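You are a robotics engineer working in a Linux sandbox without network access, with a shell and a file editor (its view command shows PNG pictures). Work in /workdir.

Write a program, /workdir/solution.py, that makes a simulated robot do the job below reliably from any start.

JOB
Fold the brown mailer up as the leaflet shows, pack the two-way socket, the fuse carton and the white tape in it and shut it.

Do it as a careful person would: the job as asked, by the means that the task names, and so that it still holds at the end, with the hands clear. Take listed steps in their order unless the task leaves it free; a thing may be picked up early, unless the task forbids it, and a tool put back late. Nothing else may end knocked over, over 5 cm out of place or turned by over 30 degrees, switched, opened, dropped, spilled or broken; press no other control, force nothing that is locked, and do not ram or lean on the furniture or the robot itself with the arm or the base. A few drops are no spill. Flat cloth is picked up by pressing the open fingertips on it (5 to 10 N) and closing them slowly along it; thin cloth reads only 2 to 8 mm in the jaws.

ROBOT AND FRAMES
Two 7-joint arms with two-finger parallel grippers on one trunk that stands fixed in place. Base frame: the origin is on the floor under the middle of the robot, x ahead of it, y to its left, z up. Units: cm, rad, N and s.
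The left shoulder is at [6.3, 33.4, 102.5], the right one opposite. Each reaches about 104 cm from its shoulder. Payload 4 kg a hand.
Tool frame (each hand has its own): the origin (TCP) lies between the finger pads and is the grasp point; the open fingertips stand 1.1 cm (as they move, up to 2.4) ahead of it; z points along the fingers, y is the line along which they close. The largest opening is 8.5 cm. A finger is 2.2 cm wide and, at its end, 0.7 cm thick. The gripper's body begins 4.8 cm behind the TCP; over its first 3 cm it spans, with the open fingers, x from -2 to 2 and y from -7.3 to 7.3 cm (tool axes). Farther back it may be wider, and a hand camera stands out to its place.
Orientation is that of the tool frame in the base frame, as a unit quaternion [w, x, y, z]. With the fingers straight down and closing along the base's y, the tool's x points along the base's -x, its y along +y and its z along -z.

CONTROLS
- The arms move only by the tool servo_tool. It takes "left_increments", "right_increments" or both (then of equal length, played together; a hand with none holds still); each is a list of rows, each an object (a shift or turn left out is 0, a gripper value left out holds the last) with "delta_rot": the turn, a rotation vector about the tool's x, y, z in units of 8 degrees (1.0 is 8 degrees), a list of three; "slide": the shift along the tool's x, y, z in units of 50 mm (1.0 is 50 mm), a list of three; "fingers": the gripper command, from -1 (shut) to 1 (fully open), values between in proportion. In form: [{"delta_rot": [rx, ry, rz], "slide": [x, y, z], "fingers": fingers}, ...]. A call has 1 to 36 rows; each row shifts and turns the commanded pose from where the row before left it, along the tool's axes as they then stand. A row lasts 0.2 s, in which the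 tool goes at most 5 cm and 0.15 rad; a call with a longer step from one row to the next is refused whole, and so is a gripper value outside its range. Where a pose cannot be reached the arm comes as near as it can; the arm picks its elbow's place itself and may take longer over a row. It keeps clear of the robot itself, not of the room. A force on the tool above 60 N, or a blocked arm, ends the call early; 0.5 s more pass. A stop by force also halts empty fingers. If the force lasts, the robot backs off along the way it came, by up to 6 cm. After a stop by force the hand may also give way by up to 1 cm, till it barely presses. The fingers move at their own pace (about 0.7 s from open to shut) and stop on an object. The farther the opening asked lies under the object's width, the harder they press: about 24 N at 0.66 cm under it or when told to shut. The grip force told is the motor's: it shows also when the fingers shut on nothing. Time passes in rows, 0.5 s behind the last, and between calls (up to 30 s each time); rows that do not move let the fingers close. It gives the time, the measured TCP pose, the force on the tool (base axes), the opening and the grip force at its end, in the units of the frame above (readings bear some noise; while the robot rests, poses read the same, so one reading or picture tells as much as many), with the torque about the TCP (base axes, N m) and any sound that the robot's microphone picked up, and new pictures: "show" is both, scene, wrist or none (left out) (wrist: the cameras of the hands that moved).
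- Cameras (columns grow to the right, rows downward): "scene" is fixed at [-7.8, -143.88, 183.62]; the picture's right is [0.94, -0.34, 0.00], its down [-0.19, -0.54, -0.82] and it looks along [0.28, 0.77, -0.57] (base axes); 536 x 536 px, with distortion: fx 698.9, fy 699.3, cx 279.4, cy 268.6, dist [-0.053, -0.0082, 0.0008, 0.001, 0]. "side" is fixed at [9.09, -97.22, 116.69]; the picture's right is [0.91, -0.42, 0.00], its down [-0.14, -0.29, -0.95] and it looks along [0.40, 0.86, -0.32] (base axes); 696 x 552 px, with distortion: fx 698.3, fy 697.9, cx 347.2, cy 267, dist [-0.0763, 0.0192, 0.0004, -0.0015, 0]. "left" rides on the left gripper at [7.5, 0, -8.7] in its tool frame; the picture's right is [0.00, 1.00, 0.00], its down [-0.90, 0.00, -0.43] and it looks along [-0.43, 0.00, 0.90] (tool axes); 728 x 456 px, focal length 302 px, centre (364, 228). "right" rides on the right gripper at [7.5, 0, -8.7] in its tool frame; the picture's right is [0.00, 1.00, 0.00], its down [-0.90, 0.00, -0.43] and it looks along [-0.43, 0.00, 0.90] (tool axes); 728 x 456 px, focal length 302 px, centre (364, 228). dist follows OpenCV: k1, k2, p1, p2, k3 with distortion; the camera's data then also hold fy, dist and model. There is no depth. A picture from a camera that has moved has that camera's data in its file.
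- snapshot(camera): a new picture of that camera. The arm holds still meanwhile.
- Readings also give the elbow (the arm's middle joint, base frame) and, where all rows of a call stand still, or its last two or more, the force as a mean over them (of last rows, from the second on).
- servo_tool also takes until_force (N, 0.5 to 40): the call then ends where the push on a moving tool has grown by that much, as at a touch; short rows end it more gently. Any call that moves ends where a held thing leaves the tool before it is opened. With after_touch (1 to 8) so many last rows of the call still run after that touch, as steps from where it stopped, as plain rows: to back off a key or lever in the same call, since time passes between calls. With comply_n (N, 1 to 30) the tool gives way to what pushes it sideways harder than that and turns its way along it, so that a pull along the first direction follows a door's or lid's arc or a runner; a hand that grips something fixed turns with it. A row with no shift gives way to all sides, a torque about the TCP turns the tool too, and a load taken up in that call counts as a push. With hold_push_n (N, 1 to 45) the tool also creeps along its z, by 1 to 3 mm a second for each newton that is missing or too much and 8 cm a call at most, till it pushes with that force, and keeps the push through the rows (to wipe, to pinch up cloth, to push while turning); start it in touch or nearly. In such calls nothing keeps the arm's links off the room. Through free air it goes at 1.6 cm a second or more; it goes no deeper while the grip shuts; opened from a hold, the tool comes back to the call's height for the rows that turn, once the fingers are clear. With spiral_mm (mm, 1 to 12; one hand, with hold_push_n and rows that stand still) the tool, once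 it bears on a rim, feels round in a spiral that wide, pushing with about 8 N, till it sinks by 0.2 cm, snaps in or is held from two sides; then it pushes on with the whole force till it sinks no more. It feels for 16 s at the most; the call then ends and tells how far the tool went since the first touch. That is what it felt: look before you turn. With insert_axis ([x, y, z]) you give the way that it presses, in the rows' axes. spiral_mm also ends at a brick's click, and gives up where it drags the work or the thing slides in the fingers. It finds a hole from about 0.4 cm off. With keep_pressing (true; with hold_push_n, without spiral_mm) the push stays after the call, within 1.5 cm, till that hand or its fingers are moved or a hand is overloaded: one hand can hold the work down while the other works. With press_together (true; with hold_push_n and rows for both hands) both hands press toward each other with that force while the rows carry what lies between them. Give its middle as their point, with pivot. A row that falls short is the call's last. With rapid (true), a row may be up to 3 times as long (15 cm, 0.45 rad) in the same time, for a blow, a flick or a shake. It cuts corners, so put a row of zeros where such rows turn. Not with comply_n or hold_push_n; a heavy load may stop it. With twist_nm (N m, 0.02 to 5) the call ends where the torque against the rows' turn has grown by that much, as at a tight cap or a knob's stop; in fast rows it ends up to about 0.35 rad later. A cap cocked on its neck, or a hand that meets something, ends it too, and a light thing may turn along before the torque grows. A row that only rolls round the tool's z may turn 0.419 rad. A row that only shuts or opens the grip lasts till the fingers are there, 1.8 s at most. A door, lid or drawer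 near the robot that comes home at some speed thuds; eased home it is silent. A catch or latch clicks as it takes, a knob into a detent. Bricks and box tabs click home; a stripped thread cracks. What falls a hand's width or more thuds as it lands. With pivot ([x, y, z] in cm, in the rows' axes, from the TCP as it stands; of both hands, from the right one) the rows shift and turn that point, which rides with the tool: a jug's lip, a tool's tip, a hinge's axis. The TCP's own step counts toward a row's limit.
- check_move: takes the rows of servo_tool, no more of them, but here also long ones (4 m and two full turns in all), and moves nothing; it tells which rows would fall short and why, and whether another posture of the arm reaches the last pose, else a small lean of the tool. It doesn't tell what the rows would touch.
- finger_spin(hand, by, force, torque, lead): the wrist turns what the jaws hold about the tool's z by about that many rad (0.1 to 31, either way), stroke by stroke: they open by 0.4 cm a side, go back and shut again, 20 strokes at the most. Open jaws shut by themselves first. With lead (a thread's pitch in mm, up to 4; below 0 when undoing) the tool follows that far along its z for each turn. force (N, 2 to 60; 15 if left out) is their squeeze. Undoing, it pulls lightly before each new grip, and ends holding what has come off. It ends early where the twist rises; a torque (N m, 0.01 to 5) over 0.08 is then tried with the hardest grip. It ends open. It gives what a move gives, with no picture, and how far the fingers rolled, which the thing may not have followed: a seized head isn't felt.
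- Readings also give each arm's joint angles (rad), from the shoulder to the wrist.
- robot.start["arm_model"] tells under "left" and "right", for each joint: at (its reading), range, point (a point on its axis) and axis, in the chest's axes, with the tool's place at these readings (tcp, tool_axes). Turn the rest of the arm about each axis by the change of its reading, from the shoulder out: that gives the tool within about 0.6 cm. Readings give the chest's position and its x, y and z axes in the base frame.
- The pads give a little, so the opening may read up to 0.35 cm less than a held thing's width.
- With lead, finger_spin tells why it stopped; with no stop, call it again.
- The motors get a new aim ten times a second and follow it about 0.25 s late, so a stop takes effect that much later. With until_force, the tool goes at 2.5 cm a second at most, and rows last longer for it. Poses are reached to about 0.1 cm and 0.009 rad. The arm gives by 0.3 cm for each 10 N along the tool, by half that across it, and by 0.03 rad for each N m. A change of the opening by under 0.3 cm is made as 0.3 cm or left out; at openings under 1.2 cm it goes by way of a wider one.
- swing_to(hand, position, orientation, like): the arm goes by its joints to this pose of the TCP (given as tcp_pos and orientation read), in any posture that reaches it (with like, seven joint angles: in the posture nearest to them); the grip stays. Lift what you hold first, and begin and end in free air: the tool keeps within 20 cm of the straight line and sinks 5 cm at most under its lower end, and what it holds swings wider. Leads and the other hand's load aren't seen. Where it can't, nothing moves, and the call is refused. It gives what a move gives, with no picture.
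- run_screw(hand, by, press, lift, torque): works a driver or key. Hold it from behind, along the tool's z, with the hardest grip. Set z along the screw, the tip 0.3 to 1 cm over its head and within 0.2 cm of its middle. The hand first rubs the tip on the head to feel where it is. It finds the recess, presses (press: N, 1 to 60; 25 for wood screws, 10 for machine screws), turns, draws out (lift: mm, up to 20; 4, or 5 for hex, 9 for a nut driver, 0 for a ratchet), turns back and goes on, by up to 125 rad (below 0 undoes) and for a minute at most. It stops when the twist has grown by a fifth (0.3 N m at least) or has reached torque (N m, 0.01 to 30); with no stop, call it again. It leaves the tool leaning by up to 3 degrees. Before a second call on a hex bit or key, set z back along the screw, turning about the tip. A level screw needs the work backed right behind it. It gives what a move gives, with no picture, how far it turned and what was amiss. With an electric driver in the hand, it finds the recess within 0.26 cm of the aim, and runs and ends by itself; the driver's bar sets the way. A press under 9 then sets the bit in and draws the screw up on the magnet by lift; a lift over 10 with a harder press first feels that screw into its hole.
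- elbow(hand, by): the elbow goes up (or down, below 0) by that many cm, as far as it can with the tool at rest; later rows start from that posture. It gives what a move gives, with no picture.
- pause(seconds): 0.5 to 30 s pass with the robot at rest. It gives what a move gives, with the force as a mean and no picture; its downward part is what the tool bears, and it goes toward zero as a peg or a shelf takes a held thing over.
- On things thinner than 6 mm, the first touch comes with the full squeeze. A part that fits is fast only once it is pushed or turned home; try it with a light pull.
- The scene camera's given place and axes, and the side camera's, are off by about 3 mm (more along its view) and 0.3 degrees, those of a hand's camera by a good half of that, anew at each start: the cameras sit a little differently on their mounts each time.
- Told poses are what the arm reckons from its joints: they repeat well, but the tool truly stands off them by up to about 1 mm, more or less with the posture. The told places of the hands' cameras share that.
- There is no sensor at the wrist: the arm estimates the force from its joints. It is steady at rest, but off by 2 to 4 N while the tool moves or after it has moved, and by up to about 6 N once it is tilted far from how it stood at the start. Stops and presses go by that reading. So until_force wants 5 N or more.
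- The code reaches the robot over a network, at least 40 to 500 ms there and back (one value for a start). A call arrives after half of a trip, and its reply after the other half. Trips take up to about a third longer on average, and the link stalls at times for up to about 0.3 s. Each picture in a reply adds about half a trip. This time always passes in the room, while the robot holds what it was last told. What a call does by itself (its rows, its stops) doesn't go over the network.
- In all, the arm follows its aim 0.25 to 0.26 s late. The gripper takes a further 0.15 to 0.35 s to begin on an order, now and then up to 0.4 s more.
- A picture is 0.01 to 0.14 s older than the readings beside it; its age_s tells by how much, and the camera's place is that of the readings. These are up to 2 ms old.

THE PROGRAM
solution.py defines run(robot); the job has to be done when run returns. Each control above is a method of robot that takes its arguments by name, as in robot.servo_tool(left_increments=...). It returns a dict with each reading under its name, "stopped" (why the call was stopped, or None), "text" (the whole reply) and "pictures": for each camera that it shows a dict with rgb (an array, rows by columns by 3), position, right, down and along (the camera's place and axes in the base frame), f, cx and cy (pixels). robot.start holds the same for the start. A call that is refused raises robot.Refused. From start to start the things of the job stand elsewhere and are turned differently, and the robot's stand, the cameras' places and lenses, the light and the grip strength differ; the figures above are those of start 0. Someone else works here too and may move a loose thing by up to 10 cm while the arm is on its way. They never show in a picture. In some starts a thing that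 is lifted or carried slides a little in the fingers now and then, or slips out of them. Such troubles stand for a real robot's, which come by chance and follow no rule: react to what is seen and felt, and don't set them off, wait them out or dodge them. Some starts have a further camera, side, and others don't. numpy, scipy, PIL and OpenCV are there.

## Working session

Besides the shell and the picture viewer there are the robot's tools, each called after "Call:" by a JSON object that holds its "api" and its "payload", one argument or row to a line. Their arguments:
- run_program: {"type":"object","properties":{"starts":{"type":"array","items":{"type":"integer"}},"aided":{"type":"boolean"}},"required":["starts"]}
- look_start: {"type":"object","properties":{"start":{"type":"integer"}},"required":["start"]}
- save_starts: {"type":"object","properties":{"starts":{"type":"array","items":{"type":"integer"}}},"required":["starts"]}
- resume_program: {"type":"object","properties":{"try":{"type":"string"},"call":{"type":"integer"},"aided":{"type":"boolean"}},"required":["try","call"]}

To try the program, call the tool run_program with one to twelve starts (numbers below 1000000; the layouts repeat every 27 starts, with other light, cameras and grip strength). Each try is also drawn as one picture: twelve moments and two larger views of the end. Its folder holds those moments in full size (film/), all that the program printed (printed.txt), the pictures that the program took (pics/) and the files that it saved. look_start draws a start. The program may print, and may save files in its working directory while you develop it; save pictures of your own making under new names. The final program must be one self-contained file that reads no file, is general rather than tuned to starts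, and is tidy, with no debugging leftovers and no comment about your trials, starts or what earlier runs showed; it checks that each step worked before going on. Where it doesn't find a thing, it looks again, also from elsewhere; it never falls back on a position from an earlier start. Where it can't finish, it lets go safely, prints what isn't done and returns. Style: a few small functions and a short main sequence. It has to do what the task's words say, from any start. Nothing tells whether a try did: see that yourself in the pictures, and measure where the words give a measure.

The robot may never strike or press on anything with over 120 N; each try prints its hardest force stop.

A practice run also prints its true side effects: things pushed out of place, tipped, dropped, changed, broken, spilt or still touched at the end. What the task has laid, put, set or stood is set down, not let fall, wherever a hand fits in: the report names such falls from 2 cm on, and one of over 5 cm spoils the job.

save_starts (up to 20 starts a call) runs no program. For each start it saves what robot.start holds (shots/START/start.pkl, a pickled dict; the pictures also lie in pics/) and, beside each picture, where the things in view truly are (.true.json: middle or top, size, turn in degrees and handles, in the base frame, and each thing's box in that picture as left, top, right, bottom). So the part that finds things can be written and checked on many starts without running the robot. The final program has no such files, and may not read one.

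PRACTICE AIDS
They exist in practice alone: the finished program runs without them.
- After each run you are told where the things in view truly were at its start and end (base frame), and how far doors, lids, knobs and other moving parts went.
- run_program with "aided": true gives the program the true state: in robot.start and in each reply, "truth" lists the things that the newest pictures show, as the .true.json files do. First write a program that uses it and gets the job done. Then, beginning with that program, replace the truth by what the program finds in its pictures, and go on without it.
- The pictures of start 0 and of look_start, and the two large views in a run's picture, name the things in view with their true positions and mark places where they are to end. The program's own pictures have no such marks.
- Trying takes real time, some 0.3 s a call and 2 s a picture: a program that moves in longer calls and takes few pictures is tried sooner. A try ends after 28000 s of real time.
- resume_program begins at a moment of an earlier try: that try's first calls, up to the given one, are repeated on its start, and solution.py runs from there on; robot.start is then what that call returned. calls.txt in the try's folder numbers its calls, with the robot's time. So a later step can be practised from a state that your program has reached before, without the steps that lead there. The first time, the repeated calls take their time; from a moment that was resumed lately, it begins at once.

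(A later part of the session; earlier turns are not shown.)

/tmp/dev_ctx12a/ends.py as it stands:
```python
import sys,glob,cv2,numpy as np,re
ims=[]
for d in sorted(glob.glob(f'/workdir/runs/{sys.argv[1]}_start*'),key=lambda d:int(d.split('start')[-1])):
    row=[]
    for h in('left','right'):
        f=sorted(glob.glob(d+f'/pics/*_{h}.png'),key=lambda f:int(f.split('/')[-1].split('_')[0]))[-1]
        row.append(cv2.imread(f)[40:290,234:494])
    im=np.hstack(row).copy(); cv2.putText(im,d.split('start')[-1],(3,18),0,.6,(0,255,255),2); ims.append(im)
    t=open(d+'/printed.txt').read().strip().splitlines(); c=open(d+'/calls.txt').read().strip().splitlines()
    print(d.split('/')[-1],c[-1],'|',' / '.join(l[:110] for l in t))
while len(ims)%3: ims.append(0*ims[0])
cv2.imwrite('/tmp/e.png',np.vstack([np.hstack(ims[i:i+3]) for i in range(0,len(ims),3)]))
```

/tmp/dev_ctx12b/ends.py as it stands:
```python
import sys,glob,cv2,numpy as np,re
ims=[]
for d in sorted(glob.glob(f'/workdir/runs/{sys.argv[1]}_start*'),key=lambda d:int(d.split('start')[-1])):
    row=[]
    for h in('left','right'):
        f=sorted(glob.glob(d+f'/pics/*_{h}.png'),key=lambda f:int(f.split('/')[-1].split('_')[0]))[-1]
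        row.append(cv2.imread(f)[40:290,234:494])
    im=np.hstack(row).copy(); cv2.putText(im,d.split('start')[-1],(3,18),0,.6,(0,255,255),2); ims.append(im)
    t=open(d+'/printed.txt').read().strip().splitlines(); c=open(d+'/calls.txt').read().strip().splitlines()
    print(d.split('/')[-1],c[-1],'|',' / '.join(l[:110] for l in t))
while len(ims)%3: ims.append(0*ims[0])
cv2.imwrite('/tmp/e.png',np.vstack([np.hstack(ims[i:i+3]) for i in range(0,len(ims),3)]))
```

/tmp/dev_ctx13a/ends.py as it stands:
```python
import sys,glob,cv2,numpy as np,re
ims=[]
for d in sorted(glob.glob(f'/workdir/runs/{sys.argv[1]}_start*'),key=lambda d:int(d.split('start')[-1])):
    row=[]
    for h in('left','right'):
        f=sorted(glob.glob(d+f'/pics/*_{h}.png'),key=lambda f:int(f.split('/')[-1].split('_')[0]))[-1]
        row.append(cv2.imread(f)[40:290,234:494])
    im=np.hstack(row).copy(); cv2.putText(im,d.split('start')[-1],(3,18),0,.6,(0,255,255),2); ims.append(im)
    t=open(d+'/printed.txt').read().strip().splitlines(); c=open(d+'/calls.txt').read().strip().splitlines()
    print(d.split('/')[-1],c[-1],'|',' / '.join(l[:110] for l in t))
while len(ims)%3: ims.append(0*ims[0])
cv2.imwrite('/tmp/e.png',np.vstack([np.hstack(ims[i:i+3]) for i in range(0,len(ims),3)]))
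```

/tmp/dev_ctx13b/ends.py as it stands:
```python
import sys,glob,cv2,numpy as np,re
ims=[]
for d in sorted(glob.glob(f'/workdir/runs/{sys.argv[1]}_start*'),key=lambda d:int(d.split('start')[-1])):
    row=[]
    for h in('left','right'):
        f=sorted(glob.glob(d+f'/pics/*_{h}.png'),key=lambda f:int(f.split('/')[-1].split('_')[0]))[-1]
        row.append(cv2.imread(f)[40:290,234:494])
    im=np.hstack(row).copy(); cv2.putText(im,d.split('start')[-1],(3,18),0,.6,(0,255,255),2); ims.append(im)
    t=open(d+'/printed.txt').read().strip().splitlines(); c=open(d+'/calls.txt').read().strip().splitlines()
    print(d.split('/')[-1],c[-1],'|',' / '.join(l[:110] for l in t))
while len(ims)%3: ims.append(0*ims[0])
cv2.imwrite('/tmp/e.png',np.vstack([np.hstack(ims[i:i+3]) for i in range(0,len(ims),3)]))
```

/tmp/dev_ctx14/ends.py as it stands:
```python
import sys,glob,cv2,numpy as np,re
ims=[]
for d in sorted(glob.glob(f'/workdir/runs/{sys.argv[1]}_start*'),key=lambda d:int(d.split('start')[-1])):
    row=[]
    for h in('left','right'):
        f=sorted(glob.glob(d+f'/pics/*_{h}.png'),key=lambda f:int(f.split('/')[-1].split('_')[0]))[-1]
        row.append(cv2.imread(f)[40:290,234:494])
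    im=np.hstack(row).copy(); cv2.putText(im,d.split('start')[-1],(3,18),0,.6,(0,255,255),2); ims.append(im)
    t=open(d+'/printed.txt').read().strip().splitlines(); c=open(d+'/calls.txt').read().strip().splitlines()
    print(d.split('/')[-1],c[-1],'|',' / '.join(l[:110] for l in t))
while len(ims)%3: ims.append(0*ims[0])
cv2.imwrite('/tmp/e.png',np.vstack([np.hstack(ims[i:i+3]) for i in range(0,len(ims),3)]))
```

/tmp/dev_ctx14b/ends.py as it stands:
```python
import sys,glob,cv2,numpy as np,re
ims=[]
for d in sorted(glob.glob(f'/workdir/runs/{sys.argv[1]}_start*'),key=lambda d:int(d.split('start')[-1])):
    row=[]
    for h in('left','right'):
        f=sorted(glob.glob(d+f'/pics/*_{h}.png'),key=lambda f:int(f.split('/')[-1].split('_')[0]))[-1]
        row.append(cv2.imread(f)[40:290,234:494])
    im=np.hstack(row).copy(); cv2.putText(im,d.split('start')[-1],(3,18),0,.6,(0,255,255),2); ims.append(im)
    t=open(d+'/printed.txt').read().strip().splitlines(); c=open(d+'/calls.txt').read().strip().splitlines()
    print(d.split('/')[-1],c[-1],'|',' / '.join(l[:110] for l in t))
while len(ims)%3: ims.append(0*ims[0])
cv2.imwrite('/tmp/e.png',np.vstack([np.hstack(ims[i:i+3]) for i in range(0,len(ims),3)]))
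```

Call:
{"api": "run_program", "payload": {
  "starts": [222,223,224,225,226,227,228,229,230,231,232,246]
}}

```text
start 222: the program ran to its end; ended at 1508 s after 506 calls; force stops 0; side effects: none; picture: runs/097_start222/film.png
truly, at the start (base frame, cm): brown mailer middle [38.7, -1.7, 72.2], turned -69.0 degrees; two-way socket middle [34.8, -26.1, 73.0], turned -86.0 degrees; brown mailer inside top [39.0, -1.5, 72.3], turned -69.0 degrees; fuse carton middle [62.4, -22.6, 72.9], turned -154.0 degrees; white tape middle [51.2, 37.6, 72.9], turned 49.0 degrees; brown mailer right inner wall middle [45.7, -20.3, 72.2], turned to -0.0 degrees (shut 90.0, open 0.0); brown mailer right wall top middle [44.5, -17.1, 72.2], turned to -0.0 degrees (shut 90.0, open 0.0); brown mailer right outer wall middle [43.3, -13.8, 72.2], turned to 0.0 degrees (shut 90.0, open 0.0); brown mailer right back ear middle [51.0, -9.8, 72.2], turned to -0.0 degrees (shut 90.0, open 0.0); brown mailer right front ear middle [34.8, -16.0, 72.2], turned to -0.0 degrees (shut 90.0, open 0.0); brown mailer right lid wing middle [58.9, -5.8, 72.2], turned to -0.0 degrees (shut 90.0, open 0.0); brown mailer left back ear middle [42.5, 12.6, 72.2], turned to -0.0 degrees (shut 90.0, open 0.0); brown mailer back wall middle [46.9, 1.5, 72.2], turned to 0.0 degrees (shut 90.0, open 0.0); brown mailer left lid wing middle [51.1, 14.9, 72.2], turned to -0.0 degrees (shut 90.0, open 0.0); brown mailer left outer wall middle [34.0, 10.5, 72.2], turned to 0.0 degrees (shut 90.0, open 0.0); brown mailer left wall top middle [32.8, 13.8, 72.2], turned to -0.0 degrees (shut 90.0, open 0.0)
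truly, at the end (base frame, cm): brown mailer middle [53.0, 0.1, 72.1], turned -90.0 degrees; two-way socket middle [53.9, -5.8, 73.3], turned -179.0 degrees; brown mailer inside top [53.4, 0.1, 72.3], turned -90.0 degrees; fuse carton middle [53.9, 5.7, 73.2], turned 1.0 degrees; white tape middle [54.0, 0.1, 73.2], turned -136.0 degrees; red plug shell middle [54.9, 57.9, 74.2], turned -90.0 degrees; green plug shell middle [54.9, 65.1, 74.2], turned -50.0 degrees; yellow plug shell middle [62.1, 57.9, 74.2], turned -70.0 degrees; blue plug shell middle [62.1, 65.1, 74.2], turned -30.0 degrees
truly, parts that move: brown mailer right inner wall turns from 90 (shut) to 0 (open) degrees: -0 at the start, -0 to 138.6 on the way, 87.4 at the end; brown mailer right wall top turns from 90 (shut) to 0 (open) degrees: -0 at the start, -0.6 to 93.9 on the way, 92 at the end; brown mailer right outer wall turns from 90 (shut) to 0 (open) degrees: 0 at the start, 0 to 90.5 on the way, 89.6 at the end; brown mailer right back ear turns from 90 (shut) to 0 (open) degrees: -0 at the start, -45.8 to 142.9 on the way, 89.5 at the end; brown mailer right front ear turns from 90 (shut) to 0 (open) degrees: -0 at the start, -44.5 to 153.7 on the way, 89.5 at the end; brown mailer right lid wing turns from 90 (shut) to 0 (open) degrees: -0 at the start, -0 to 156.8 on the way, 91.8 at the end; brown mailer left back ear turns from 90 (shut) to 0 (open) degrees: -0 at the start, -45.8 to 146.2 on the way, 89.5 at the end; brown mailer back wall turns from 90 (shut) to 0 (open) degrees: 0 at the start, 0 to 152.5 on the way, 91 at the end
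The mailer is folded, packed and shut.

start 223: the program ran to its end; ended at 1505 s after 528 calls; force stops 0; side effects: none; picture: runs/097_start223/film.png
truly, at the start (base frame, cm): brown mailer middle [59.1, -5.0, 72.2], turned 116.0 degrees; two-way socket middle [70.2, -34.7, 73.0], turned -110.0 degrees; brown mailer inside top [58.7, -5.2, 72.3], turned 116.0 degrees; fuse carton middle [54.3, -35.9, 72.9], turned 37.0 degrees; white tape middle [70.0, 17.0, 72.9], turned 97.0 degrees; brown mailer right back ear middle [46.0, 2.0, 72.2], turned to -0.0 degrees (shut 90.0, open 0.0); brown mailer right wall top middle [51.9, 9.8, 72.2], turned to -0.0 degrees (shut 90.0, open 0.0); brown mailer right outer wall middle [53.4, 6.7, 72.2], turned to 0.0 degrees (shut 90.0, open 0.0); brown mailer left lid wing middle [48.1, -22.6, 72.2], turned to -0.0 degrees (shut 90.0, open 0.0); brown mailer right inner wall middle [50.4, 12.9, 72.2], turned to -0.0 degrees (shut 90.0, open 0.0); brown mailer left back ear middle [56.5, -19.6, 72.2], turned to -0.0 degrees (shut 90.0, open 0.0); brown mailer right lid wing middle [38.5, -2.7, 72.2], turned to -0.0 degrees (shut 90.0, open 0.0); brown mailer left inner wall middle [67.7, -22.9, 72.2], turned to -0.0 degrees (shut 90.0, open 0.0); brown mailer left wall top middle [66.2, -19.9, 72.2], turned to -0.0 degrees (shut 90.0, open 0.0); brown mailer back wall middle [51.1, -8.9, 72.2], turned to 0.0 degrees (shut 90.0, open 0.0); brown mailer right front ear middle [61.6, 9.6, 72.2], turned to -0.0 degrees (shut 90.0, open 0.0)
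truly, at the end (base frame, cm): brown mailer middle [53.2, -0.2, 72.1], turned -90.0 degrees; two-way socket middle [53.7, -6.1, 73.3], turned 180.0 degrees; brown mailer inside top [53.6, -0.2, 72.3], turned -90.0 degrees; fuse carton middle [53.7, 5.5, 73.2], turned -179.0 degrees; white tape middle [53.7, -0.2, 73.2], turned -87.0 degrees; red plug shell middle [64.9, 47.9, 74.2], turned -90.0 degrees; green plug shell middle [64.8, 55.2, 74.2], turned -50.0 degrees
truly, parts that move: brown mailer right back ear turns from 90 (shut) to 0 (open) degrees: -0 at the start, -44.2 to 145.9 on the way, 89.5 at the end; brown mailer right wall top turns from 90 (shut) to 0 (open) degrees: -0 at the start, -0.6 to 90.8 on the way, 88.7 at the end; brown mailer right outer wall turns from 90 (shut) to 0 (open) degrees: 0 at the start, 0 to 90.5 on the way, 89.6 at the end; brown mailer left lid wing turns from 90 (shut) to 0 (open) degrees: -0 at the start, -20.2 to 155.9 on the way, 93 at the end; brown mailer right inner wall turns from 90 (shut) to 0 (open) degrees: -0 at the start, -0 to 139 on the way, 90.6 at the end; brown mailer left back ear turns from 90 (shut) to 0 (open) degrees: -0 at the start, -44.2 to 147 on the way, 89.5 at the end; brown mailer right lid wing turns from 90 (shut) to 0 (open) degrees: -0 at the start, -0 to 157.7 on the way, 94.1 at the end; brown mailer left inner wall turns from 90 (shut) to 0 (open) degrees: -0 at the start, -0 to 132.4 on the way, 92 at the end
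The mailer is folded, packed and shut.

start 224: the program ran to its end; ended at 1352 s after 527 calls; force stops 0; side effects: none; picture: runs/097_start224/film.png
truly, at the start (base frame, cm): brown mailer middle [58.8, -12.2, 72.2], turned -42.0 degrees; two-way socket middle [47.7, -30.9, 73.0], turned -112.0 degrees; brown mailer inside top [59.1, -11.9, 72.3], turned -42.0 degrees; fuse carton middle [57.4, -33.6, 72.9], turned -178.0 degrees; white tape middle [61.6, 27.4, 72.9], turned -18.0 degrees; brown mailer left back ear middle [55.8, 2.3, 72.2], turned to -0.0 degrees (shut 90.0, open 0.0); brown mailer left lid wing middle [62.5, 8.2, 72.2], turned to -0.0 degrees (shut 90.0, open 0.0); brown mailer left inner wall middle [44.1, 1.3, 72.2], turned to -0.0 degrees (shut 90.0, open 0.0); brown mailer left wall top middle [46.6, -1.0, 72.2], turned to -0.0 degrees (shut 90.0, open 0.0); brown mailer left outer wall middle [49.2, -3.4, 72.2], turned to 0.0 degrees (shut 90.0, open 0.0); brown mailer back wall middle [64.8, -5.7, 72.2], turned to 0.0 degrees (shut 90.0, open 0.0); brown mailer lid middle [70.6, 0.7, 72.2], turned to -0.0 degrees (shut 90.0, open 0.0); brown mailer front wall middle [52.9, -18.6, 72.2], turned to -0.0 degrees (shut 90.0, open 0.0); brown mailer right front ear middle [61.8, -26.7, 72.2], turned to -0.0 degrees (shut 90.0, open 0.0); brown mailer left front ear middle [44.1, -10.5, 72.2], turned to -0.0 degrees (shut 90.0, open 0.0); brown mailer tuck flap middle [76.2, 6.8, 72.1], turned to 0.0 degrees (shut 90.0, open 0.0)
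truly, at the end (base frame, cm): brown mailer middle [53.1, 0.0, 72.1], turned -90.0 degrees; two-way socket middle [53.5, -5.9, 73.3], turned 0.0 degrees; brown mailer inside top [53.5, 0.0, 72.3], turned -90.0 degrees; fuse carton middle [53.5, 5.7, 73.2], turned 1.0 degrees; white tape middle [53.6, 0.1, 73.2], turned 168.0 degrees
truly, parts that move: brown mailer left back ear turns from 90 (shut) to 0 (open) degrees: -0 at the start, -49.2 to 145.4 on the way, 89.5 at the end; brown mailer left lid wing turns from 90 (shut) to 0 (open) degrees: -0 at the start, -21.3 to 156.1 on the way, 93.1 at the end; brown mailer left inner wall turns from 90 (shut) to 0 (open) degrees: -0 at the start, -0 to 135.8 on the way, 91.3 at the end; brown mailer left wall top turns from 90 (shut) to 0 (open) degrees: -0 at the start, -0 to 91 on the way, 88.1 at the end; brown mailer left outer wall turns from 90 (shut) to 0 (open) degrees: 0 at the start, 0 to 90.5 on the way, 89.6 at the end; brown mailer back wall turns from 90 (shut) to 0 (open) degrees: 0 at the start, 0 to 153.4 on the way, 91 at the end; brown mailer lid turns from 90 (shut) to 0 (open) degrees: -0 at the start, -29.6 to 89.6 on the way, 89.6 at the end; brown mailer front wall turns from 90 (shut) to 0 (open) degrees: -0 at the start, -0 to 148.5 on the way, 89.3 at the end
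The mailer is folded, packed and shut.

start 225: the program ran to its end; ended at 1451 s after 550 calls; force stops 0; side effects: none; picture: runs/097_start225/film.png
truly, at the start (base frame, cm): brown mailer middle [50.7, 4.1, 72.1], turned -56.0 degrees; two-way socket middle [45.3, -21.3, 73.0], turned -160.0 degrees; brown mailer inside top [51.1, 4.3, 72.3], turned -56.0 degrees; fuse carton middle [55.9, -26.1, 72.9], turned 22.0 degrees; white tape middle [64.0, 32.6, 72.9], turned 168.0 degrees; brown mailer left back ear middle [51.3, 18.9, 72.1], turned to 0.0 degrees (shut 90.0, open 0.0); brown mailer left wall top middle [41.6, 17.8, 72.1], turned to 0.0 degrees (shut 90.0, open 0.0); brown mailer left inner wall middle [39.7, 20.7, 72.1], turned to 0.0 degrees (shut 90.0, open 0.0); brown mailer left lid wing middle [59.2, 23.0, 72.1], turned to 0.0 degrees (shut 90.0, open 0.0); brown mailer left outer wall middle [43.5, 14.9, 72.1], turned to -0.0 degrees (shut 90.0, open 0.0); brown mailer back wall middle [58.1, 9.0, 72.1], turned to -0.0 degrees (shut 90.0, open 0.0); brown mailer left front ear middle [36.9, 9.3, 72.1], turned to -0.0 degrees (shut 90.0, open 0.0); brown mailer lid middle [65.3, 13.8, 72.1], turned to -0.0 degrees (shut 90.0, open 0.0); brown mailer right front ear middle [50.2, -10.7, 72.1], turned to -0.0 degrees (shut 90.0, open 0.0); brown mailer right inner wall middle [61.8, -12.5, 72.1], turned to 0.0 degrees (shut 90.0, open 0.0); brown mailer right wall top middle [59.9, -9.6, 72.1], turned to 0.0 degrees (shut 90.0, open 0.0)
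truly, at the end (base frame, cm): brown mailer middle [53.0, -1.0, 72.1], turned -90.0 degrees; two-way socket middle [54.5, -6.5, 73.3], turned 0.0 degrees; brown mailer inside top [53.4, -1.0, 72.3], turned -90.0 degrees; fuse carton middle [54.4, 5.0, 73.2], turned -179.0 degrees; white tape middle [54.2, -0.7, 73.2], turned -13.0 degrees; red plug shell middle [64.9, 57.9, 74.2], turned -90.0 degrees
truly, parts that move: brown mailer left back ear turns from 90 (shut) to 0 (open) degrees: 0 at the start, -43.9 to 153.4 on the way, 89.5 at the end; brown mailer left wall top turns from 90 (shut) to 0 (open) degrees: 0 at the start, 0 to 87.8 on the way, 84.8 at the end; brown mailer left inner wall turns from 90 (shut) to 0 (open) degrees: 0 at the start, 0 to 136.2 on the way, 94.6 at the end; brown mailer left lid wing turns from 90 (shut) to 0 (open) degrees: 0 at the start, -21.1 to 155.2 on the way, 92.5 at the end; brown mailer left outer wall turns from 90 (shut) to 0 (open) degrees: -0 at the start, -0 to 90.5 on the way, 89.6 at the end; brown mailer back wall turns from 90 (shut) to 0 (open) degrees: -0 at the start, -0 to 152.1 on the way, 91.1 at the end; brown mailer left front ear turns from 90 (shut) to 0 (open) degrees: -0 at the start, -41.8 to 148.5 on the way, 89.5 at the end; brown mailer lid turns from 90 (shut) to 0 (open) degrees: -0 at the start, -29.8 to 91.2 on the way, 91.1 at the end
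The mailer is folded, packed and shut.

start 226: the program ran to its end; ended at 1509 s after 544 calls; force stops 0; side effects: none; picture: runs/097_start226/film.png
truly, at the start (base frame, cm): brown mailer middle [38.4, 5.2, 72.2], turned -106.0 degrees; two-way socket middle [36.6, -24.3, 73.0], turned 107.0 degrees; brown mailer inside top [38.8, 5.0, 72.3], turned -106.0 degrees; fuse carton middle [48.1, -22.6, 72.9], turned -148.0 degrees; white tape middle [47.1, 39.4, 72.9], turned -24.0 degrees; brown mailer right lid wing middle [52.2, -10.3, 72.2], turned to -0.0 degrees (shut 90.0, open 0.0); brown mailer left inner wall middle [43.9, 24.3, 72.2], turned to -0.0 degrees (shut 90.0, open 0.0); brown mailer left wall top middle [43.0, 21.0, 72.2], turned to -0.0 degrees (shut 90.0, open 0.0); brown mailer right back ear middle [43.5, -8.8, 72.2], turned to -0.0 degrees (shut 90.0, open 0.0); brown mailer left outer wall middle [42.0, 17.7, 72.2], turned to 0.0 degrees (shut 90.0, open 0.0); brown mailer left back ear middle [50.1, 14.3, 72.2], turned to -0.0 degrees (shut 90.0, open 0.0); brown mailer right inner wall middle [33.0, -14.0, 72.2], turned to -0.0 degrees (shut 90.0, open 0.0); brown mailer left lid wing middle [58.3, 10.9, 72.2], turned to -0.0 degrees (shut 90.0, open 0.0); brown mailer right wall top middle [33.9, -10.7, 72.2], turned to -0.0 degrees (shut 90.0, open 0.0); brown mailer left front ear middle [33.4, 19.1, 72.2], turned to -0.0 degrees (shut 90.0, open 0.0); brown mailer right outer wall middle [34.9, -7.3, 72.2], turned to 0.0 degrees (shut 90.0, open 0.0)
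truly, at the end (base frame, cm): brown mailer middle [53.1, 0.2, 72.1], turned -90.0 degrees; two-way socket middle [53.9, -5.7, 73.3], turned 0.0 degrees; brown mailer inside top [53.5, 0.2, 72.3], turned -90.0 degrees; fuse carton middle [53.7, 6.1, 73.2], turned 1.0 degrees; white tape middle [54.1, 0.2, 73.2], turned 143.0 degrees; red plug shell middle [54.9, 62.9, 74.2], turned -90.0 degrees; green plug shell middle [54.9, 70.1, 74.2], turned -50.0 degrees; yellow plug shell middle [62.1, 62.9, 74.2], turned -70.0 degrees
truly, parts that move: brown mailer right lid wing turns from 90 (shut) to 0 (open) degrees: -0 at the start, -0 to 159.1 on the way, 89.5 at the end; brown mailer left inner wall turns from 90 (shut) to 0 (open) degrees: -0 at the start, -0 to 140.1 on the way, 88.8 at the end; brown mailer left wall top turns from 90 (shut) to 0 (open) degrees: -0 at the start, -0.6 to 93.9 on the way, 90.5 at the end; brown mailer right back ear turns from 90 (shut) to 0 (open) degrees: -0 at the start, -41.1 to 144.2 on the way, 89.5 at the end; brown mailer left outer wall turns from 90 (shut) to 0 (open) degrees: 0 at the start, 0 to 90.5 on the way, 89.6 at the end; brown mailer left back ear turns from 90 (shut) to 0 (open) degrees: -0 at the start, -41.1 to 144.4 on the way, 89.5 at the end; brown mailer right inner wall turns from 90 (shut) to 0 (open) degrees: -0 at the start, -0 to 139.7 on the way, 87.2 at the end; brown mailer left lid wing turns from 90 (shut) to 0 (open) degrees: -0 at the start, -21.1 to 158.8 on the way, 92.3 at the end
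Trouble: a fold is not as it should be
The mailer is folded, packed and shut.

start 227: the program ran to its end; ended at 1573 s after 552 calls; force stops 0; side effects: none; picture: runs/097_start227/film.png
truly, at the start (base frame, cm): brown mailer middle [43.4, 1.8, 72.1], turned -123.0 degrees; two-way socket middle [67.4, -12.3, 73.3], turned 154.0 degrees; brown mailer inside top [43.7, 1.6, 72.3], turned -123.0 degrees; fuse carton middle [55.0, -28.8, 72.9], turned 82.0 degrees; white tape middle [62.4, 29.0, 72.9], turned 21.0 degrees; brown mailer left inner wall middle [54.3, 18.5, 72.1], turned to 0.0 degrees (shut 90.0, open 0.0); brown mailer left wall top middle [52.4, 15.6, 72.1], turned to -0.0 degrees (shut 90.0, open 0.0); brown mailer left outer wall middle [50.5, 12.7, 72.1], turned to -0.0 degrees (shut 90.0, open 0.0); brown mailer left front ear middle [42.7, 16.6, 72.1], turned to -0.0 degrees (shut 90.0, open 0.0); brown mailer left back ear middle [57.2, 7.1, 72.2], turned to 0.0 degrees (shut 90.0, open 0.0); brown mailer front wall middle [36.0, 6.6, 72.1], turned to 0.0 degrees (shut 90.0, open 0.0); brown mailer left lid wing middle [64.0, 1.5, 72.1], turned to 0.0 degrees (shut 90.0, open 0.0); brown mailer back wall middle [50.8, -3.0, 72.2], turned to 0.0 degrees (shut 90.0, open 0.0); brown mailer right lid wing middle [52.0, -17.0, 72.1], turned to 0.0 degrees (shut 90.0, open 0.0); brown mailer right back ear middle [44.1, -13.0, 72.2], turned to -0.0 degrees (shut 90.0, open 0.0); brown mailer lid middle [58.0, -7.7, 72.1], turned to -0.0 degrees (shut 90.0, open 0.0)
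truly, at the end (base frame, cm): brown mailer middle [53.0, -0.6, 72.1], turned -90.0 degrees; two-way socket middle [53.7, -6.6, 73.3], turned 0.0 degrees; brown mailer inside top [53.4, -0.6, 72.3], turned -90.0 degrees; fuse carton middle [53.5, 5.0, 73.2], turned 2.0 degrees; white tape middle [53.5, -0.7, 73.2], turned -161.0 degrees
truly, parts that move: brown mailer left inner wall turns from 90 (shut) to 0 (open) degrees: 0 at the start, 0 to 139.7 on the way, 88.8 at the end; brown mailer left wall top turns from 90 (shut) to 0 (open) degrees: -0 at the start, -0.3 to 94 on the way, 90.5 at the end; brown mailer left outer wall turns from 90 (shut) to 0 (open) degrees: -0 at the start, -0 to 90.5 on the way, 89.6 at the end; brown mailer left front ear turns from 90 (shut) to 0 (open) degrees: -0 at the start, -40.2 to 147.9 on the way, 89.5 at the end; brown mailer left back ear turns from 90 (shut) to 0 (open) degrees: 0 at the start, -44.6 to 146.4 on the way, 89.5 at the end; brown mailer front wall turns from 90 (shut) to 0 (open) degrees: 0 at the start, 0 to 149.9 on the way, 89.2 at the end; brown mailer left lid wing turns from 90 (shut) to 0 (open) degrees: 0 at the start, -20.5 to 157.1 on the way, 93.7 at the end; brown mailer back wall turns from 90 (shut) to 0 (open) degrees: 0 at the start, 0 to 152.2 on the way, 91.1 at the end
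The mailer is folded, packed and shut.

start 228: the program ran to its end; ended at 1410 s after 507 calls; force stops 0; side effects: none; picture: runs/097_start228/film.png
truly, at the start (base frame, cm): brown mailer middle [47.9, -9.6, 72.1], turned -123.0 degrees; two-way socket middle [52.9, -41.3, 73.0], turned 98.0 degrees; brown mailer inside top [48.3, -9.9, 72.3], turned -123.0 degrees; fuse carton middle [42.6, -34.4, 72.9], turned 17.0 degrees; white tape middle [45.3, 17.0, 72.9], turned -13.0 degrees; brown mailer right lid wing middle [56.7, -28.3, 72.1], turned to 0.0 degrees (shut 90.0, open 0.0); brown mailer front wall middle [40.5, -4.9, 72.1], turned to 0.0 degrees (shut 90.0, open 0.0); brown mailer right back ear middle [48.8, -24.4, 72.1], turned to 0.0 degrees (shut 90.0, open 0.0); brown mailer left front ear middle [47.1, 5.1, 72.1], turned to -0.0 degrees (shut 90.0, open 0.0); brown mailer right inner wall middle [37.2, -26.4, 72.1], turned to 0.0 degrees (shut 90.0, open 0.0); brown mailer right front ear middle [34.2, -15.1, 72.1], turned to -0.0 degrees (shut 90.0, open 0.0); brown mailer right wall top middle [39.0, -23.5, 72.1], turned to 0.0 degrees (shut 90.0, open 0.0); brown mailer left outer wall middle [54.9, 1.3, 72.1], turned to -0.0 degrees (shut 90.0, open 0.0); brown mailer right outer wall middle [40.9, -20.6, 72.1], turned to -0.0 degrees (shut 90.0, open 0.0); brown mailer left wall top middle [56.8, 4.3, 72.1], turned to 0.0 degrees (shut 90.0, open 0.0); brown mailer lid middle [62.6, -19.0, 72.1], turned to -0.0 degrees (shut 90.0, open 0.0)
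truly, at the end (base frame, cm): brown mailer middle [53.0, -0.3, 72.1], turned -90.0 degrees; two-way socket middle [53.3, -6.5, 73.3], turned 0.0 degrees; brown mailer inside top [53.4, -0.3, 72.3], turned -90.0 degrees; fuse carton middle [53.4, 5.3, 73.2], turned -179.0 degrees; white tape middle [53.5, -0.3, 73.2], turned 172.0 degrees; red plug shell middle [54.9, 47.9, 74.2], turned -90.0 degrees; green plug shell middle [54.8, 55.2, 74.2], turned -50.0 degrees; yellow plug shell middle [62.1, 47.9, 74.2], turned -70.0 degrees; blue plug shell middle [62.1, 55.2, 74.2], turned -30.0 degrees
truly, parts that move: brown mailer right lid wing turns from 90 (shut) to 0 (open) degrees: 0 at the start, 0 to 158.3 on the way, 93.8 at the end; brown mailer front wall turns from 90 (shut) to 0 (open) degrees: 0 at the start, 0 to 150.6 on the way, 89.3 at the end; brown mailer right back ear turns from 90 (shut) to 0 (open) degrees: 0 at the start, -41.2 to 145 on the way, 89.5 at the end; brown mailer left front ear turns from 90 (shut) to 0 (open) degrees: -0 at the start, -43.1 to 147.5 on the way, 89.5 at the end; brown mailer right inner wall turns from 90 (shut) to 0 (open) degrees: 0 at the start, 0 to 138.9 on the way, 87.4 at the end; brown mailer right front ear turns from 90 (shut) to 0 (open) degrees: -0 at the start, -43.1 to 149.4 on the way, 89.5 at the end; brown mailer right wall top turns from 90 (shut) to 0 (open) degrees: 0 at the start, -0.6 to 93.8 on the way, 91.9 at the end; brown mailer left outer wall turns from 90 (shut) to 0 (open) degrees: -0 at the start, -0 to 90.5 on the way, 89.6 at the end
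The mailer is folded, packed and shut.

start 229: the program ran to its end; ended at 1459 s after 549 calls; force stops 0; side effects: none; picture: runs/097_start229/film.png
truly, at the start (base frame, cm): brown mailer middle [53.1, -6.7, 72.2], turned -88.0 degrees; two-way socket middle [58.7, -30.3, 73.3], turned 30.0 degrees; brown mailer inside top [53.5, -6.7, 72.3], turned -88.0 degrees; fuse carton middle [80.9, -22.6, 72.9], turned -116.0 degrees; white tape middle [66.5, 26.7, 72.9], turned -165.0 degrees; brown mailer left inner wall middle [52.5, 13.2, 72.2], turned to -0.0 degrees (shut 90.0, open 0.0); brown mailer left wall top middle [52.6, 9.7, 72.2], turned to -0.0 degrees (shut 90.0, open 0.0); brown mailer left outer wall middle [52.7, 6.2, 72.2], turned to -0.0 degrees (shut 90.0, open 0.0); brown mailer left front ear middle [44.1, 5.0, 72.2], turned to -0.0 degrees (shut 90.0, open 0.0); brown mailer left back ear middle [61.4, 5.5, 72.1], turned to 0.0 degrees (shut 90.0, open 0.0); brown mailer right inner wall middle [53.8, -26.6, 72.2], turned to -0.0 degrees (shut 90.0, open 0.0); brown mailer right wall top middle [53.7, -23.2, 72.2], turned to -0.0 degrees (shut 90.0, open 0.0); brown mailer right outer wall middle [53.6, -19.7, 72.2], turned to 0.0 degrees (shut 90.0, open 0.0); brown mailer left lid wing middle [70.2, 4.9, 72.1], turned to 0.0 degrees (shut 90.0, open 0.0); brown mailer right front ear middle [44.9, -19.0, 72.2], turned to -0.0 degrees (shut 90.0, open 0.0); brown mailer right back ear middle [62.2, -18.4, 72.1], turned to 0.0 degrees (shut 90.0, open 0.0)
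truly, at the end (base frame, cm): brown mailer middle [53.0, -0.7, 72.1], turned -90.0 degrees; two-way socket middle [53.9, -6.7, 73.3], turned -180.0 degrees; brown mailer inside top [53.4, -0.7, 72.3], turned -90.0 degrees; fuse carton middle [53.8, 4.9, 73.2], turned 1.0 degrees; white tape middle [53.5, -0.8, 73.2], turned 12.0 degrees
truly, parts that move: brown mailer left inner wall turns from 90 (shut) to 0 (open) degrees: -0 at the start, -0 to 139.4 on the way, 88.7 at the end; brown mailer left wall top turns from 90 (shut) to 0 (open) degrees: -0 at the start, -0 to 94 on the way, 90.7 at the end; brown mailer left outer wall turns from 90 (shut) to 0 (open) degrees: -0 at the start, -0 to 90.5 on the way, 89.6 at the end; brown mailer left front ear turns from 90 (shut) to 0 (open) degrees: -0 at the start, -48.7 to 149.9 on the way, 89.5 at the end; brown mailer left back ear turns from 90 (shut) to 0 (open) degrees: 0 at the start, -43.8 to 148.4 on the way, 89.5 at the end; brown mailer right inner wall turns from 90 (shut) to 0 (open) degrees: -0 at the start, -0 to 139.6 on the way, 90 at the end; brown mailer right wall top turns from 90 (shut) to 0 (open) degrees: -0 at the start, -0.6 to 91.4 on the way, 89.3 at the end; brown mailer right outer wall turns from 90 (shut) to 0 (open) degrees: 0 at the start, 0 to 90.5 on the way, 89.6 at the end
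The mailer is folded, packed and shut.

start 230: the program ran to its end; ended at 1351 s after 529 calls; force stops 0; side effects: none; picture: runs/097_start230/film.png
truly, at the start (base frame, cm): brown mailer middle [47.5, -3.1, 72.1], turned -124.0 degrees; two-way socket middle [81.5, -23.0, 73.0], turned 17.0 degrees; brown mailer inside top [47.9, -3.3, 72.3], turned -124.0 degrees; fuse carton middle [61.6, -31.7, 72.9], turned 96.0 degrees; white tape middle [68.4, 31.8, 72.9], turned -141.0 degrees; brown mailer right back ear middle [48.0, -17.9, 72.1], turned to 0.0 degrees (shut 90.0, open 0.0); brown mailer right lid wing middle [55.9, -22.0, 72.1], turned to 0.0 degrees (shut 90.0, open 0.0); brown mailer right outer wall middle [40.3, -13.9, 72.1], turned to -0.0 degrees (shut 90.0, open 0.0); brown mailer right wall top middle [38.3, -16.8, 72.1], turned to 0.0 degrees (shut 90.0, open 0.0); brown mailer right inner wall middle [36.4, -19.6, 72.1], turned to 0.0 degrees (shut 90.0, open 0.0); brown mailer back wall middle [54.8, -8.0, 72.1], turned to -0.0 degrees (shut 90.0, open 0.0); brown mailer lid middle [62.0, -12.9, 72.1], turned to -0.0 degrees (shut 90.0, open 0.0); brown mailer left front ear middle [47.1, 11.7, 72.1], turned to -0.0 degrees (shut 90.0, open 0.0); brown mailer tuck flap middle [68.9, -17.5, 72.1], turned to -0.0 degrees (shut 90.0, open 0.0); brown mailer front wall middle [40.3, 1.8, 72.1], turned to 0.0 degrees (shut 90.0, open 0.0); brown mailer right front ear middle [33.6, -8.2, 72.1], turned to -0.0 degrees (shut 90.0, open 0.0)
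truly, at the end (base frame, cm): brown mailer middle [52.9, -0.7, 72.1], turned -90.0 degrees; two-way socket middle [53.8, -6.4, 73.3], turned -180.0 degrees; brown mailer inside top [53.3, -0.7, 72.3], turned -90.0 degrees; fuse carton middle [53.4, 5.2, 73.2], turned 1.0 degrees; white tape middle [53.5, -0.6, 73.2], turned 36.0 degrees
truly, parts that move: brown mailer right back ear turns from 90 (shut) to 0 (open) degrees: 0 at the start, -43.5 to 145.3 on the way, 89.5 at the end; brown mailer right lid wing turns from 90 (shut) to 0 (open) degrees: 0 at the start, 0 to 157.8 on the way, 94.1 at the end; brown mailer right outer wall turns from 90 (shut) to 0 (open) degrees: -0 at the start, -0.1 to 90.5 on the way, 89.6 at the end; brown mailer right wall top turns from 90 (shut) to 0 (open) degrees: 0 at the start, -0.6 to 90.4 on the way, 88.5 at the end; brown mailer right inner wall turns from 90 (shut) to 0 (open) degrees: 0 at the start, 0 to 140.1 on the way, 90.9 at the end; brown mailer back wall turns from 90 (shut) to 0 (open) degrees: -0 at the start, -0 to 151.9 on the way, 91.1 at the end; brown mailer lid turns from 90 (shut) to 0 (open) degrees: -0 at the start, -30.1 to 90.4 on the way, 90.4 at the end; brown mailer left front ear turns from 90 (shut) to 0 (open) degrees: -0 at the start, -43.3 to 150.8 on the way, 89.5 at the end
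The mailer is folded, packed and shut.

start 231: the program ran to its end; ended at 1507 s after 552 calls; force stops 0; side effects: none; picture: runs/097_start231/film.png
truly, at the start (base frame, cm): brown mailer middle [41.9, 7.4, 72.2], turned -107.0 degrees; two-way socket middle [50.0, -20.6, 73.0], turned -155.0 degrees; brown mailer inside top [42.3, 7.2, 72.3], turned -107.0 degrees; fuse carton middle [63.7, -20.3, 72.9], turned 155.0 degrees; white tape middle [63.8, 20.4, 72.9], turned -147.0 degrees; brown mailer left back ear middle [53.7, 16.3, 72.2], turned to -0.0 degrees (shut 90.0, open 0.0); brown mailer left outer wall middle [45.7, 19.8, 72.2], turned to 0.0 degrees (shut 90.0, open 0.0); brown mailer left wall top middle [46.8, 23.1, 72.2], turned to -0.0 degrees (shut 90.0, open 0.0); brown mailer left inner wall middle [47.8, 26.4, 72.2], turned to -0.0 degrees (shut 90.0, open 0.0); brown mailer left lid wing middle [61.8, 12.7, 72.2], turned to -0.0 degrees (shut 90.0, open 0.0); brown mailer back wall middle [50.3, 4.7, 72.2], turned to 0.0 degrees (shut 90.0, open 0.0); brown mailer left front ear middle [37.1, 21.4, 72.2], turned to -0.0 degrees (shut 90.0, open 0.0); brown mailer lid middle [58.5, 2.2, 72.2], turned to -0.0 degrees (shut 90.0, open 0.0); brown mailer right lid wing middle [55.3, -8.4, 72.2], turned to -0.0 degrees (shut 90.0, open 0.0); brown mailer right back ear middle [46.6, -6.7, 72.2], turned to -0.0 degrees (shut 90.0, open 0.0); brown mailer front wall middle [33.5, 9.9, 72.2], turned to -0.0 degrees (shut 90.0, open 0.0)
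truly, at the end (base frame, cm): brown mailer middle [53.1, -0.7, 72.1], turned -90.0 degrees; two-way socket middle [53.4, -6.6, 73.3], turned -1.0 degrees; brown mailer inside top [53.5, -0.8, 72.3], turned -90.0 degrees; fuse carton middle [53.4, 4.8, 73.2], turned 1.0 degrees; white tape middle [53.3, -0.8, 73.2], turned 30.0 degrees; red plug shell middle [59.8, 62.9, 74.2], turned -90.0 degrees
truly, parts that move: brown mailer left back ear turns from 90 (shut) to 0 (open) degrees: -0 at the start, -41.8 to 143.3 on the way, 89.5 at the end; brown mailer left outer wall turns from 90 (shut) to 0 (open) degrees: 0 at the start, 0 to 90.5 on the way, 89.6 at the end; brown mailer left wall top turns from 90 (shut) to 0 (open) degrees: -0 at the start, -0.5 to 90 on the way, 87 at the end; brown mailer left inner wall turns from 90 (shut) to 0 (open) degrees: -0 at the start, -0 to 138.7 on the way, 92.3 at the end; brown mailer left lid wing turns from 90 (shut) to 0 (open) degrees: -0 at the start, -20.4 to 154.5 on the way, 92 at the end; brown mailer back wall turns from 90 (shut) to 0 (open) degrees: 0 at the start, 0 to 151.5 on the way, 91 at the end; brown mailer left front ear turns from 90 (shut) to 0 (open) degrees: -0 at the start, -42.9 to 149.2 on the way, 89.5 at the end; brown mailer lid turns from 90 (shut) to 0 (open) degrees: -0 at the start, -31 to 88.9 on the way, 88.9 at the end
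The mailer is folded, packed and shut.

start 232: the program ran to its end; ended at 1541 s after 528 calls; force stops 0; side effects: none; picture: runs/097_start232/film.png
truly, at the start (base frame, cm): brown mailer middle [54.1, 11.3, 72.1], turned -76.0 degrees; two-way socket middle [74.8, -5.5, 73.0], turned 92.0 degrees; brown mailer inside top [54.5, 11.4, 72.3], turned -76.0 degrees; fuse carton middle [70.4, -25.0, 72.9], turned 0.0 degrees; white tape middle [72.6, 24.8, 73.2], turned 24.0 degrees; brown mailer left inner wall middle [49.2, 30.6, 72.1], turned to 0.0 degrees (shut 90.0, open 0.0); brown mailer left wall top middle [50.0, 27.3, 72.1], turned to -0.0 degrees (shut 90.0, open 0.0); brown mailer left back ear middle [59.5, 25.1, 72.1], turned to 0.0 degrees (shut 90.0, open 0.0); brown mailer left outer wall middle [50.9, 23.9, 72.1], turned to 0.0 degrees (shut 90.0, open 0.0); brown mailer right inner wall middle [59.0, -8.0, 72.1], turned to -0.0 degrees (shut 90.0, open 0.0); brown mailer left lid wing middle [68.3, 26.3, 72.1], turned to 0.0 degrees (shut 90.0, open 0.0); brown mailer right wall top middle [58.1, -4.6, 72.1], turned to -0.0 degrees (shut 90.0, open 0.0); brown mailer left front ear middle [42.7, 20.8, 72.1], turned to -0.0 degrees (shut 90.0, open 0.0); brown mailer right front ear middle [48.6, -2.4, 72.2], turned to -0.0 degrees (shut 90.0, open 0.0); brown mailer right outer wall middle [57.3, -1.3, 72.1], turned to -0.0 degrees (shut 90.0, open 0.0); brown mailer back wall middle [62.6, 13.5, 72.1], turned to -0.0 degrees (shut 90.0, open 0.0)
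truly, at the end (base frame, cm): brown mailer middle [52.9, 0.0, 72.1], turned -90.0 degrees; two-way socket middle [53.7, -6.0, 73.3], turned 0.0 degrees; brown mailer inside top [53.3, 0.0, 72.3], turned -90.0 degrees; fuse carton middle [53.4, 5.7, 73.2], turned -178.0 degrees; white tape middle [53.6, -0.2, 73.2], turned -155.0 degrees
truly, parts that move: brown mailer left inner wall turns from 90 (shut) to 0 (open) degrees: 0 at the start, 0 to 139.5 on the way, 88.6 at the end; brown mailer left wall top turns from 90 (shut) to 0 (open) degrees: -0 at the start, -0 to 93.9 on the way, 90.7 at the end; brown mailer left back ear turns from 90 (shut) to 0 (open) degrees: 0 at the start, -39.3 to 143.8 on the way, 89.5 at the end; brown mailer left outer wall turns from 90 (shut) to 0 (open) degrees: 0 at the start, 0 to 90.5 on the way, 89.6 at the end; brown mailer right inner wall turns from 90 (shut) to 0 (open) degrees: -0 at the start, -0 to 134.5 on the way, 89.8 at the end; brown mailer left lid wing turns from 90 (shut) to 0 (open) degrees: 0 at the start, -21.2 to 155.5 on the way, 92.7 at the end; brown mailer right wall top turns from 90 (shut) to 0 (open) degrees: -0 at the start, -0.6 to 91.6 on the way, 89.5 at the end; brown mailer left front ear turns from 90 (shut) to 0 (open) degrees: -0 at the start, -48.3 to 149.4 on the way, 89.5 at the end
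The mailer is folded, packed and shut.

start 246: the program ran to its end; ended at 1423 s after 554 calls; force stops 0; side effects: none; picture: runs/097_start246/film.png
truly, at the start (base frame, cm): brown mailer middle [35.0, 2.4, 72.1], turned -129.0 degrees; two-way socket middle [58.2, -20.3, 73.0], turned 62.0 degrees; brown mailer inside top [35.3, 2.2, 72.3], turned -129.0 degrees; fuse carton middle [49.1, -17.7, 73.2], turned 134.0 degrees; white tape middle [54.9, 27.8, 72.9], turned -141.0 degrees; brown mailer left inner wall middle [47.5, 17.9, 72.2], turned to -0.0 degrees (shut 90.0, open 0.0); brown mailer left wall top middle [45.4, 15.3, 72.2], turned to -0.0 degrees (shut 90.0, open 0.0); brown mailer left outer wall middle [43.2, 12.5, 72.2], turned to -0.0 degrees (shut 90.0, open 0.0); brown mailer left front ear middle [35.8, 17.2, 72.2], turned to -0.0 degrees (shut 90.0, open 0.0); brown mailer left back ear middle [49.3, 6.3, 72.2], turned to 0.0 degrees (shut 90.0, open 0.0); brown mailer right lid wing middle [41.6, -17.1, 72.1], turned to 0.0 degrees (shut 90.0, open 0.0); brown mailer tuck flap middle [55.0, -13.8, 72.1], turned to 0.0 degrees (shut 90.0, open 0.0); brown mailer left lid wing middle [55.5, 0.0, 72.1], turned to 0.0 degrees (shut 90.0, open 0.0); brown mailer lid middle [48.5, -8.5, 72.1], turned to -0.0 degrees (shut 90.0, open 0.0); brown mailer front wall middle [28.2, 8.0, 72.1], turned to 0.0 degrees (shut 90.0, open 0.0); brown mailer back wall middle [41.8, -3.1, 72.1], turned to -0.0 degrees (shut 90.0, open 0.0)
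truly, at the end (base frame, cm): brown mailer middle [53.0, 0.0, 72.1], turned -90.0 degrees; two-way socket middle [53.6, -5.9, 73.3], turned -1.0 degrees; brown mailer inside top [53.4, 0.0, 72.3], turned -90.0 degrees; fuse carton middle [53.8, 5.5, 73.2], turned -179.0 degrees; white tape middle [53.8, -0.1, 73.2], turned 43.0 degrees; red plug shell middle [54.9, 67.9, 74.2], turned -90.0 degrees
truly, parts that move: brown mailer left inner wall turns from 90 (shut) to 0 (open) degrees: -0 at the start, -0 to 139.3 on the way, 88.4 at the end; brown mailer left wall top turns from 90 (shut) to 0 (open) degrees: -0 at the start, -0 to 93.5 on the way, 91 at the end; brown mailer left outer wall turns from 90 (shut) to 0 (open) degrees: -0 at the start, -0 to 90.5 on the way, 89.6 at the end; brown mailer left front ear turns from 90 (shut) to 0 (open) degrees: -0 at the start, -39.9 to 147 on the way, 89.5 at the end; brown mailer left back ear turns from 90 (shut) to 0 (open) degrees: 0 at the start, -45.1 to 146 on the way, 89.5 at the end; brown mailer right lid wing turns from 90 (shut) to 0 (open) degrees: 0 at the start, 0 to 155.6 on the way, 90.8 at the end; brown mailer tuck flap turns from 90 (shut) to 0 (open) degrees: 0 at the start, -0.4 to 119.9 on the way, 90.3 at the end; brown mailer left lid wing turns from 90 (shut) to 0 (open) degrees: 0 at the start, -20.5 to 155.8 on the way, 92.9 at the end
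The mailer is folded, packed and shut.
```

```bash
cd /workdir; python3 dev/ends.py 097; cmp solution.py runs/097_start246/solution.py && echo "same file"; grep -c "Dbg\|open(\|truth" solution.py; ls runs/097_start226/pics | grep -E "(left|right).png" | sed 's/_left.png/l/;s/_right.png/r/' | tr '\n' ' '
```

```text
097_start222 506 1508.1 s swing_to | The mailer is folded, packed and shut.
097_start223 528 1504.6 s swing_to | The mailer is folded, packed and shut.
097_start224 527 1352.0 s swing_to | The mailer is folded, packed and shut.
097_start225 550 1450.6 s swing_to | The mailer is folded, packed and shut.
097_start226 544 1509.3 s swing_to | Trouble: a fold is not as it should be / The mailer is folded, packed and shut.
097_start227 552 1573.1 s swing_to | The mailer is folded, packed and shut.
097_start228 507 1409.9 s swing_to | The mailer is folded, packed and shut.
097_start229 549 1459.3 s swing_to | The mailer is folded, packed and shut.
097_start230 529 1350.8 s swing_to | The mailer is folded, packed and shut.
097_start231 552 1507.3 s swing_to | The mailer is folded, packed and shut.
097_start232 528 1541.1 s swing_to | The mailer is folded, packed and shut.
097_start246 554 1423.4 s swing_to | The mailer is folded, packed and shut.
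same file
0
000l 000r 007r 008l 010r 011l 019r 035r 036l 039r 040l 048r 064r 065l 067r 068l 075r 076l 088r 089l 091r 092l 128r 129l 179r 180l 209r 210l 238r 239l 265r 266l 309r 310l 325r 326l 369r 370l 389r 390l 392r 393l 400r 407r 417r 422r 423l 425r 426l 434r 440r 449r 455r 456l 458r 459l 466l 472l 479l 485r 486l 488r 489l 510r 511l 513r 514l 535r 536l 538r 539l 560r 561l 563r 564l 594r 595l 597r 598l 
```

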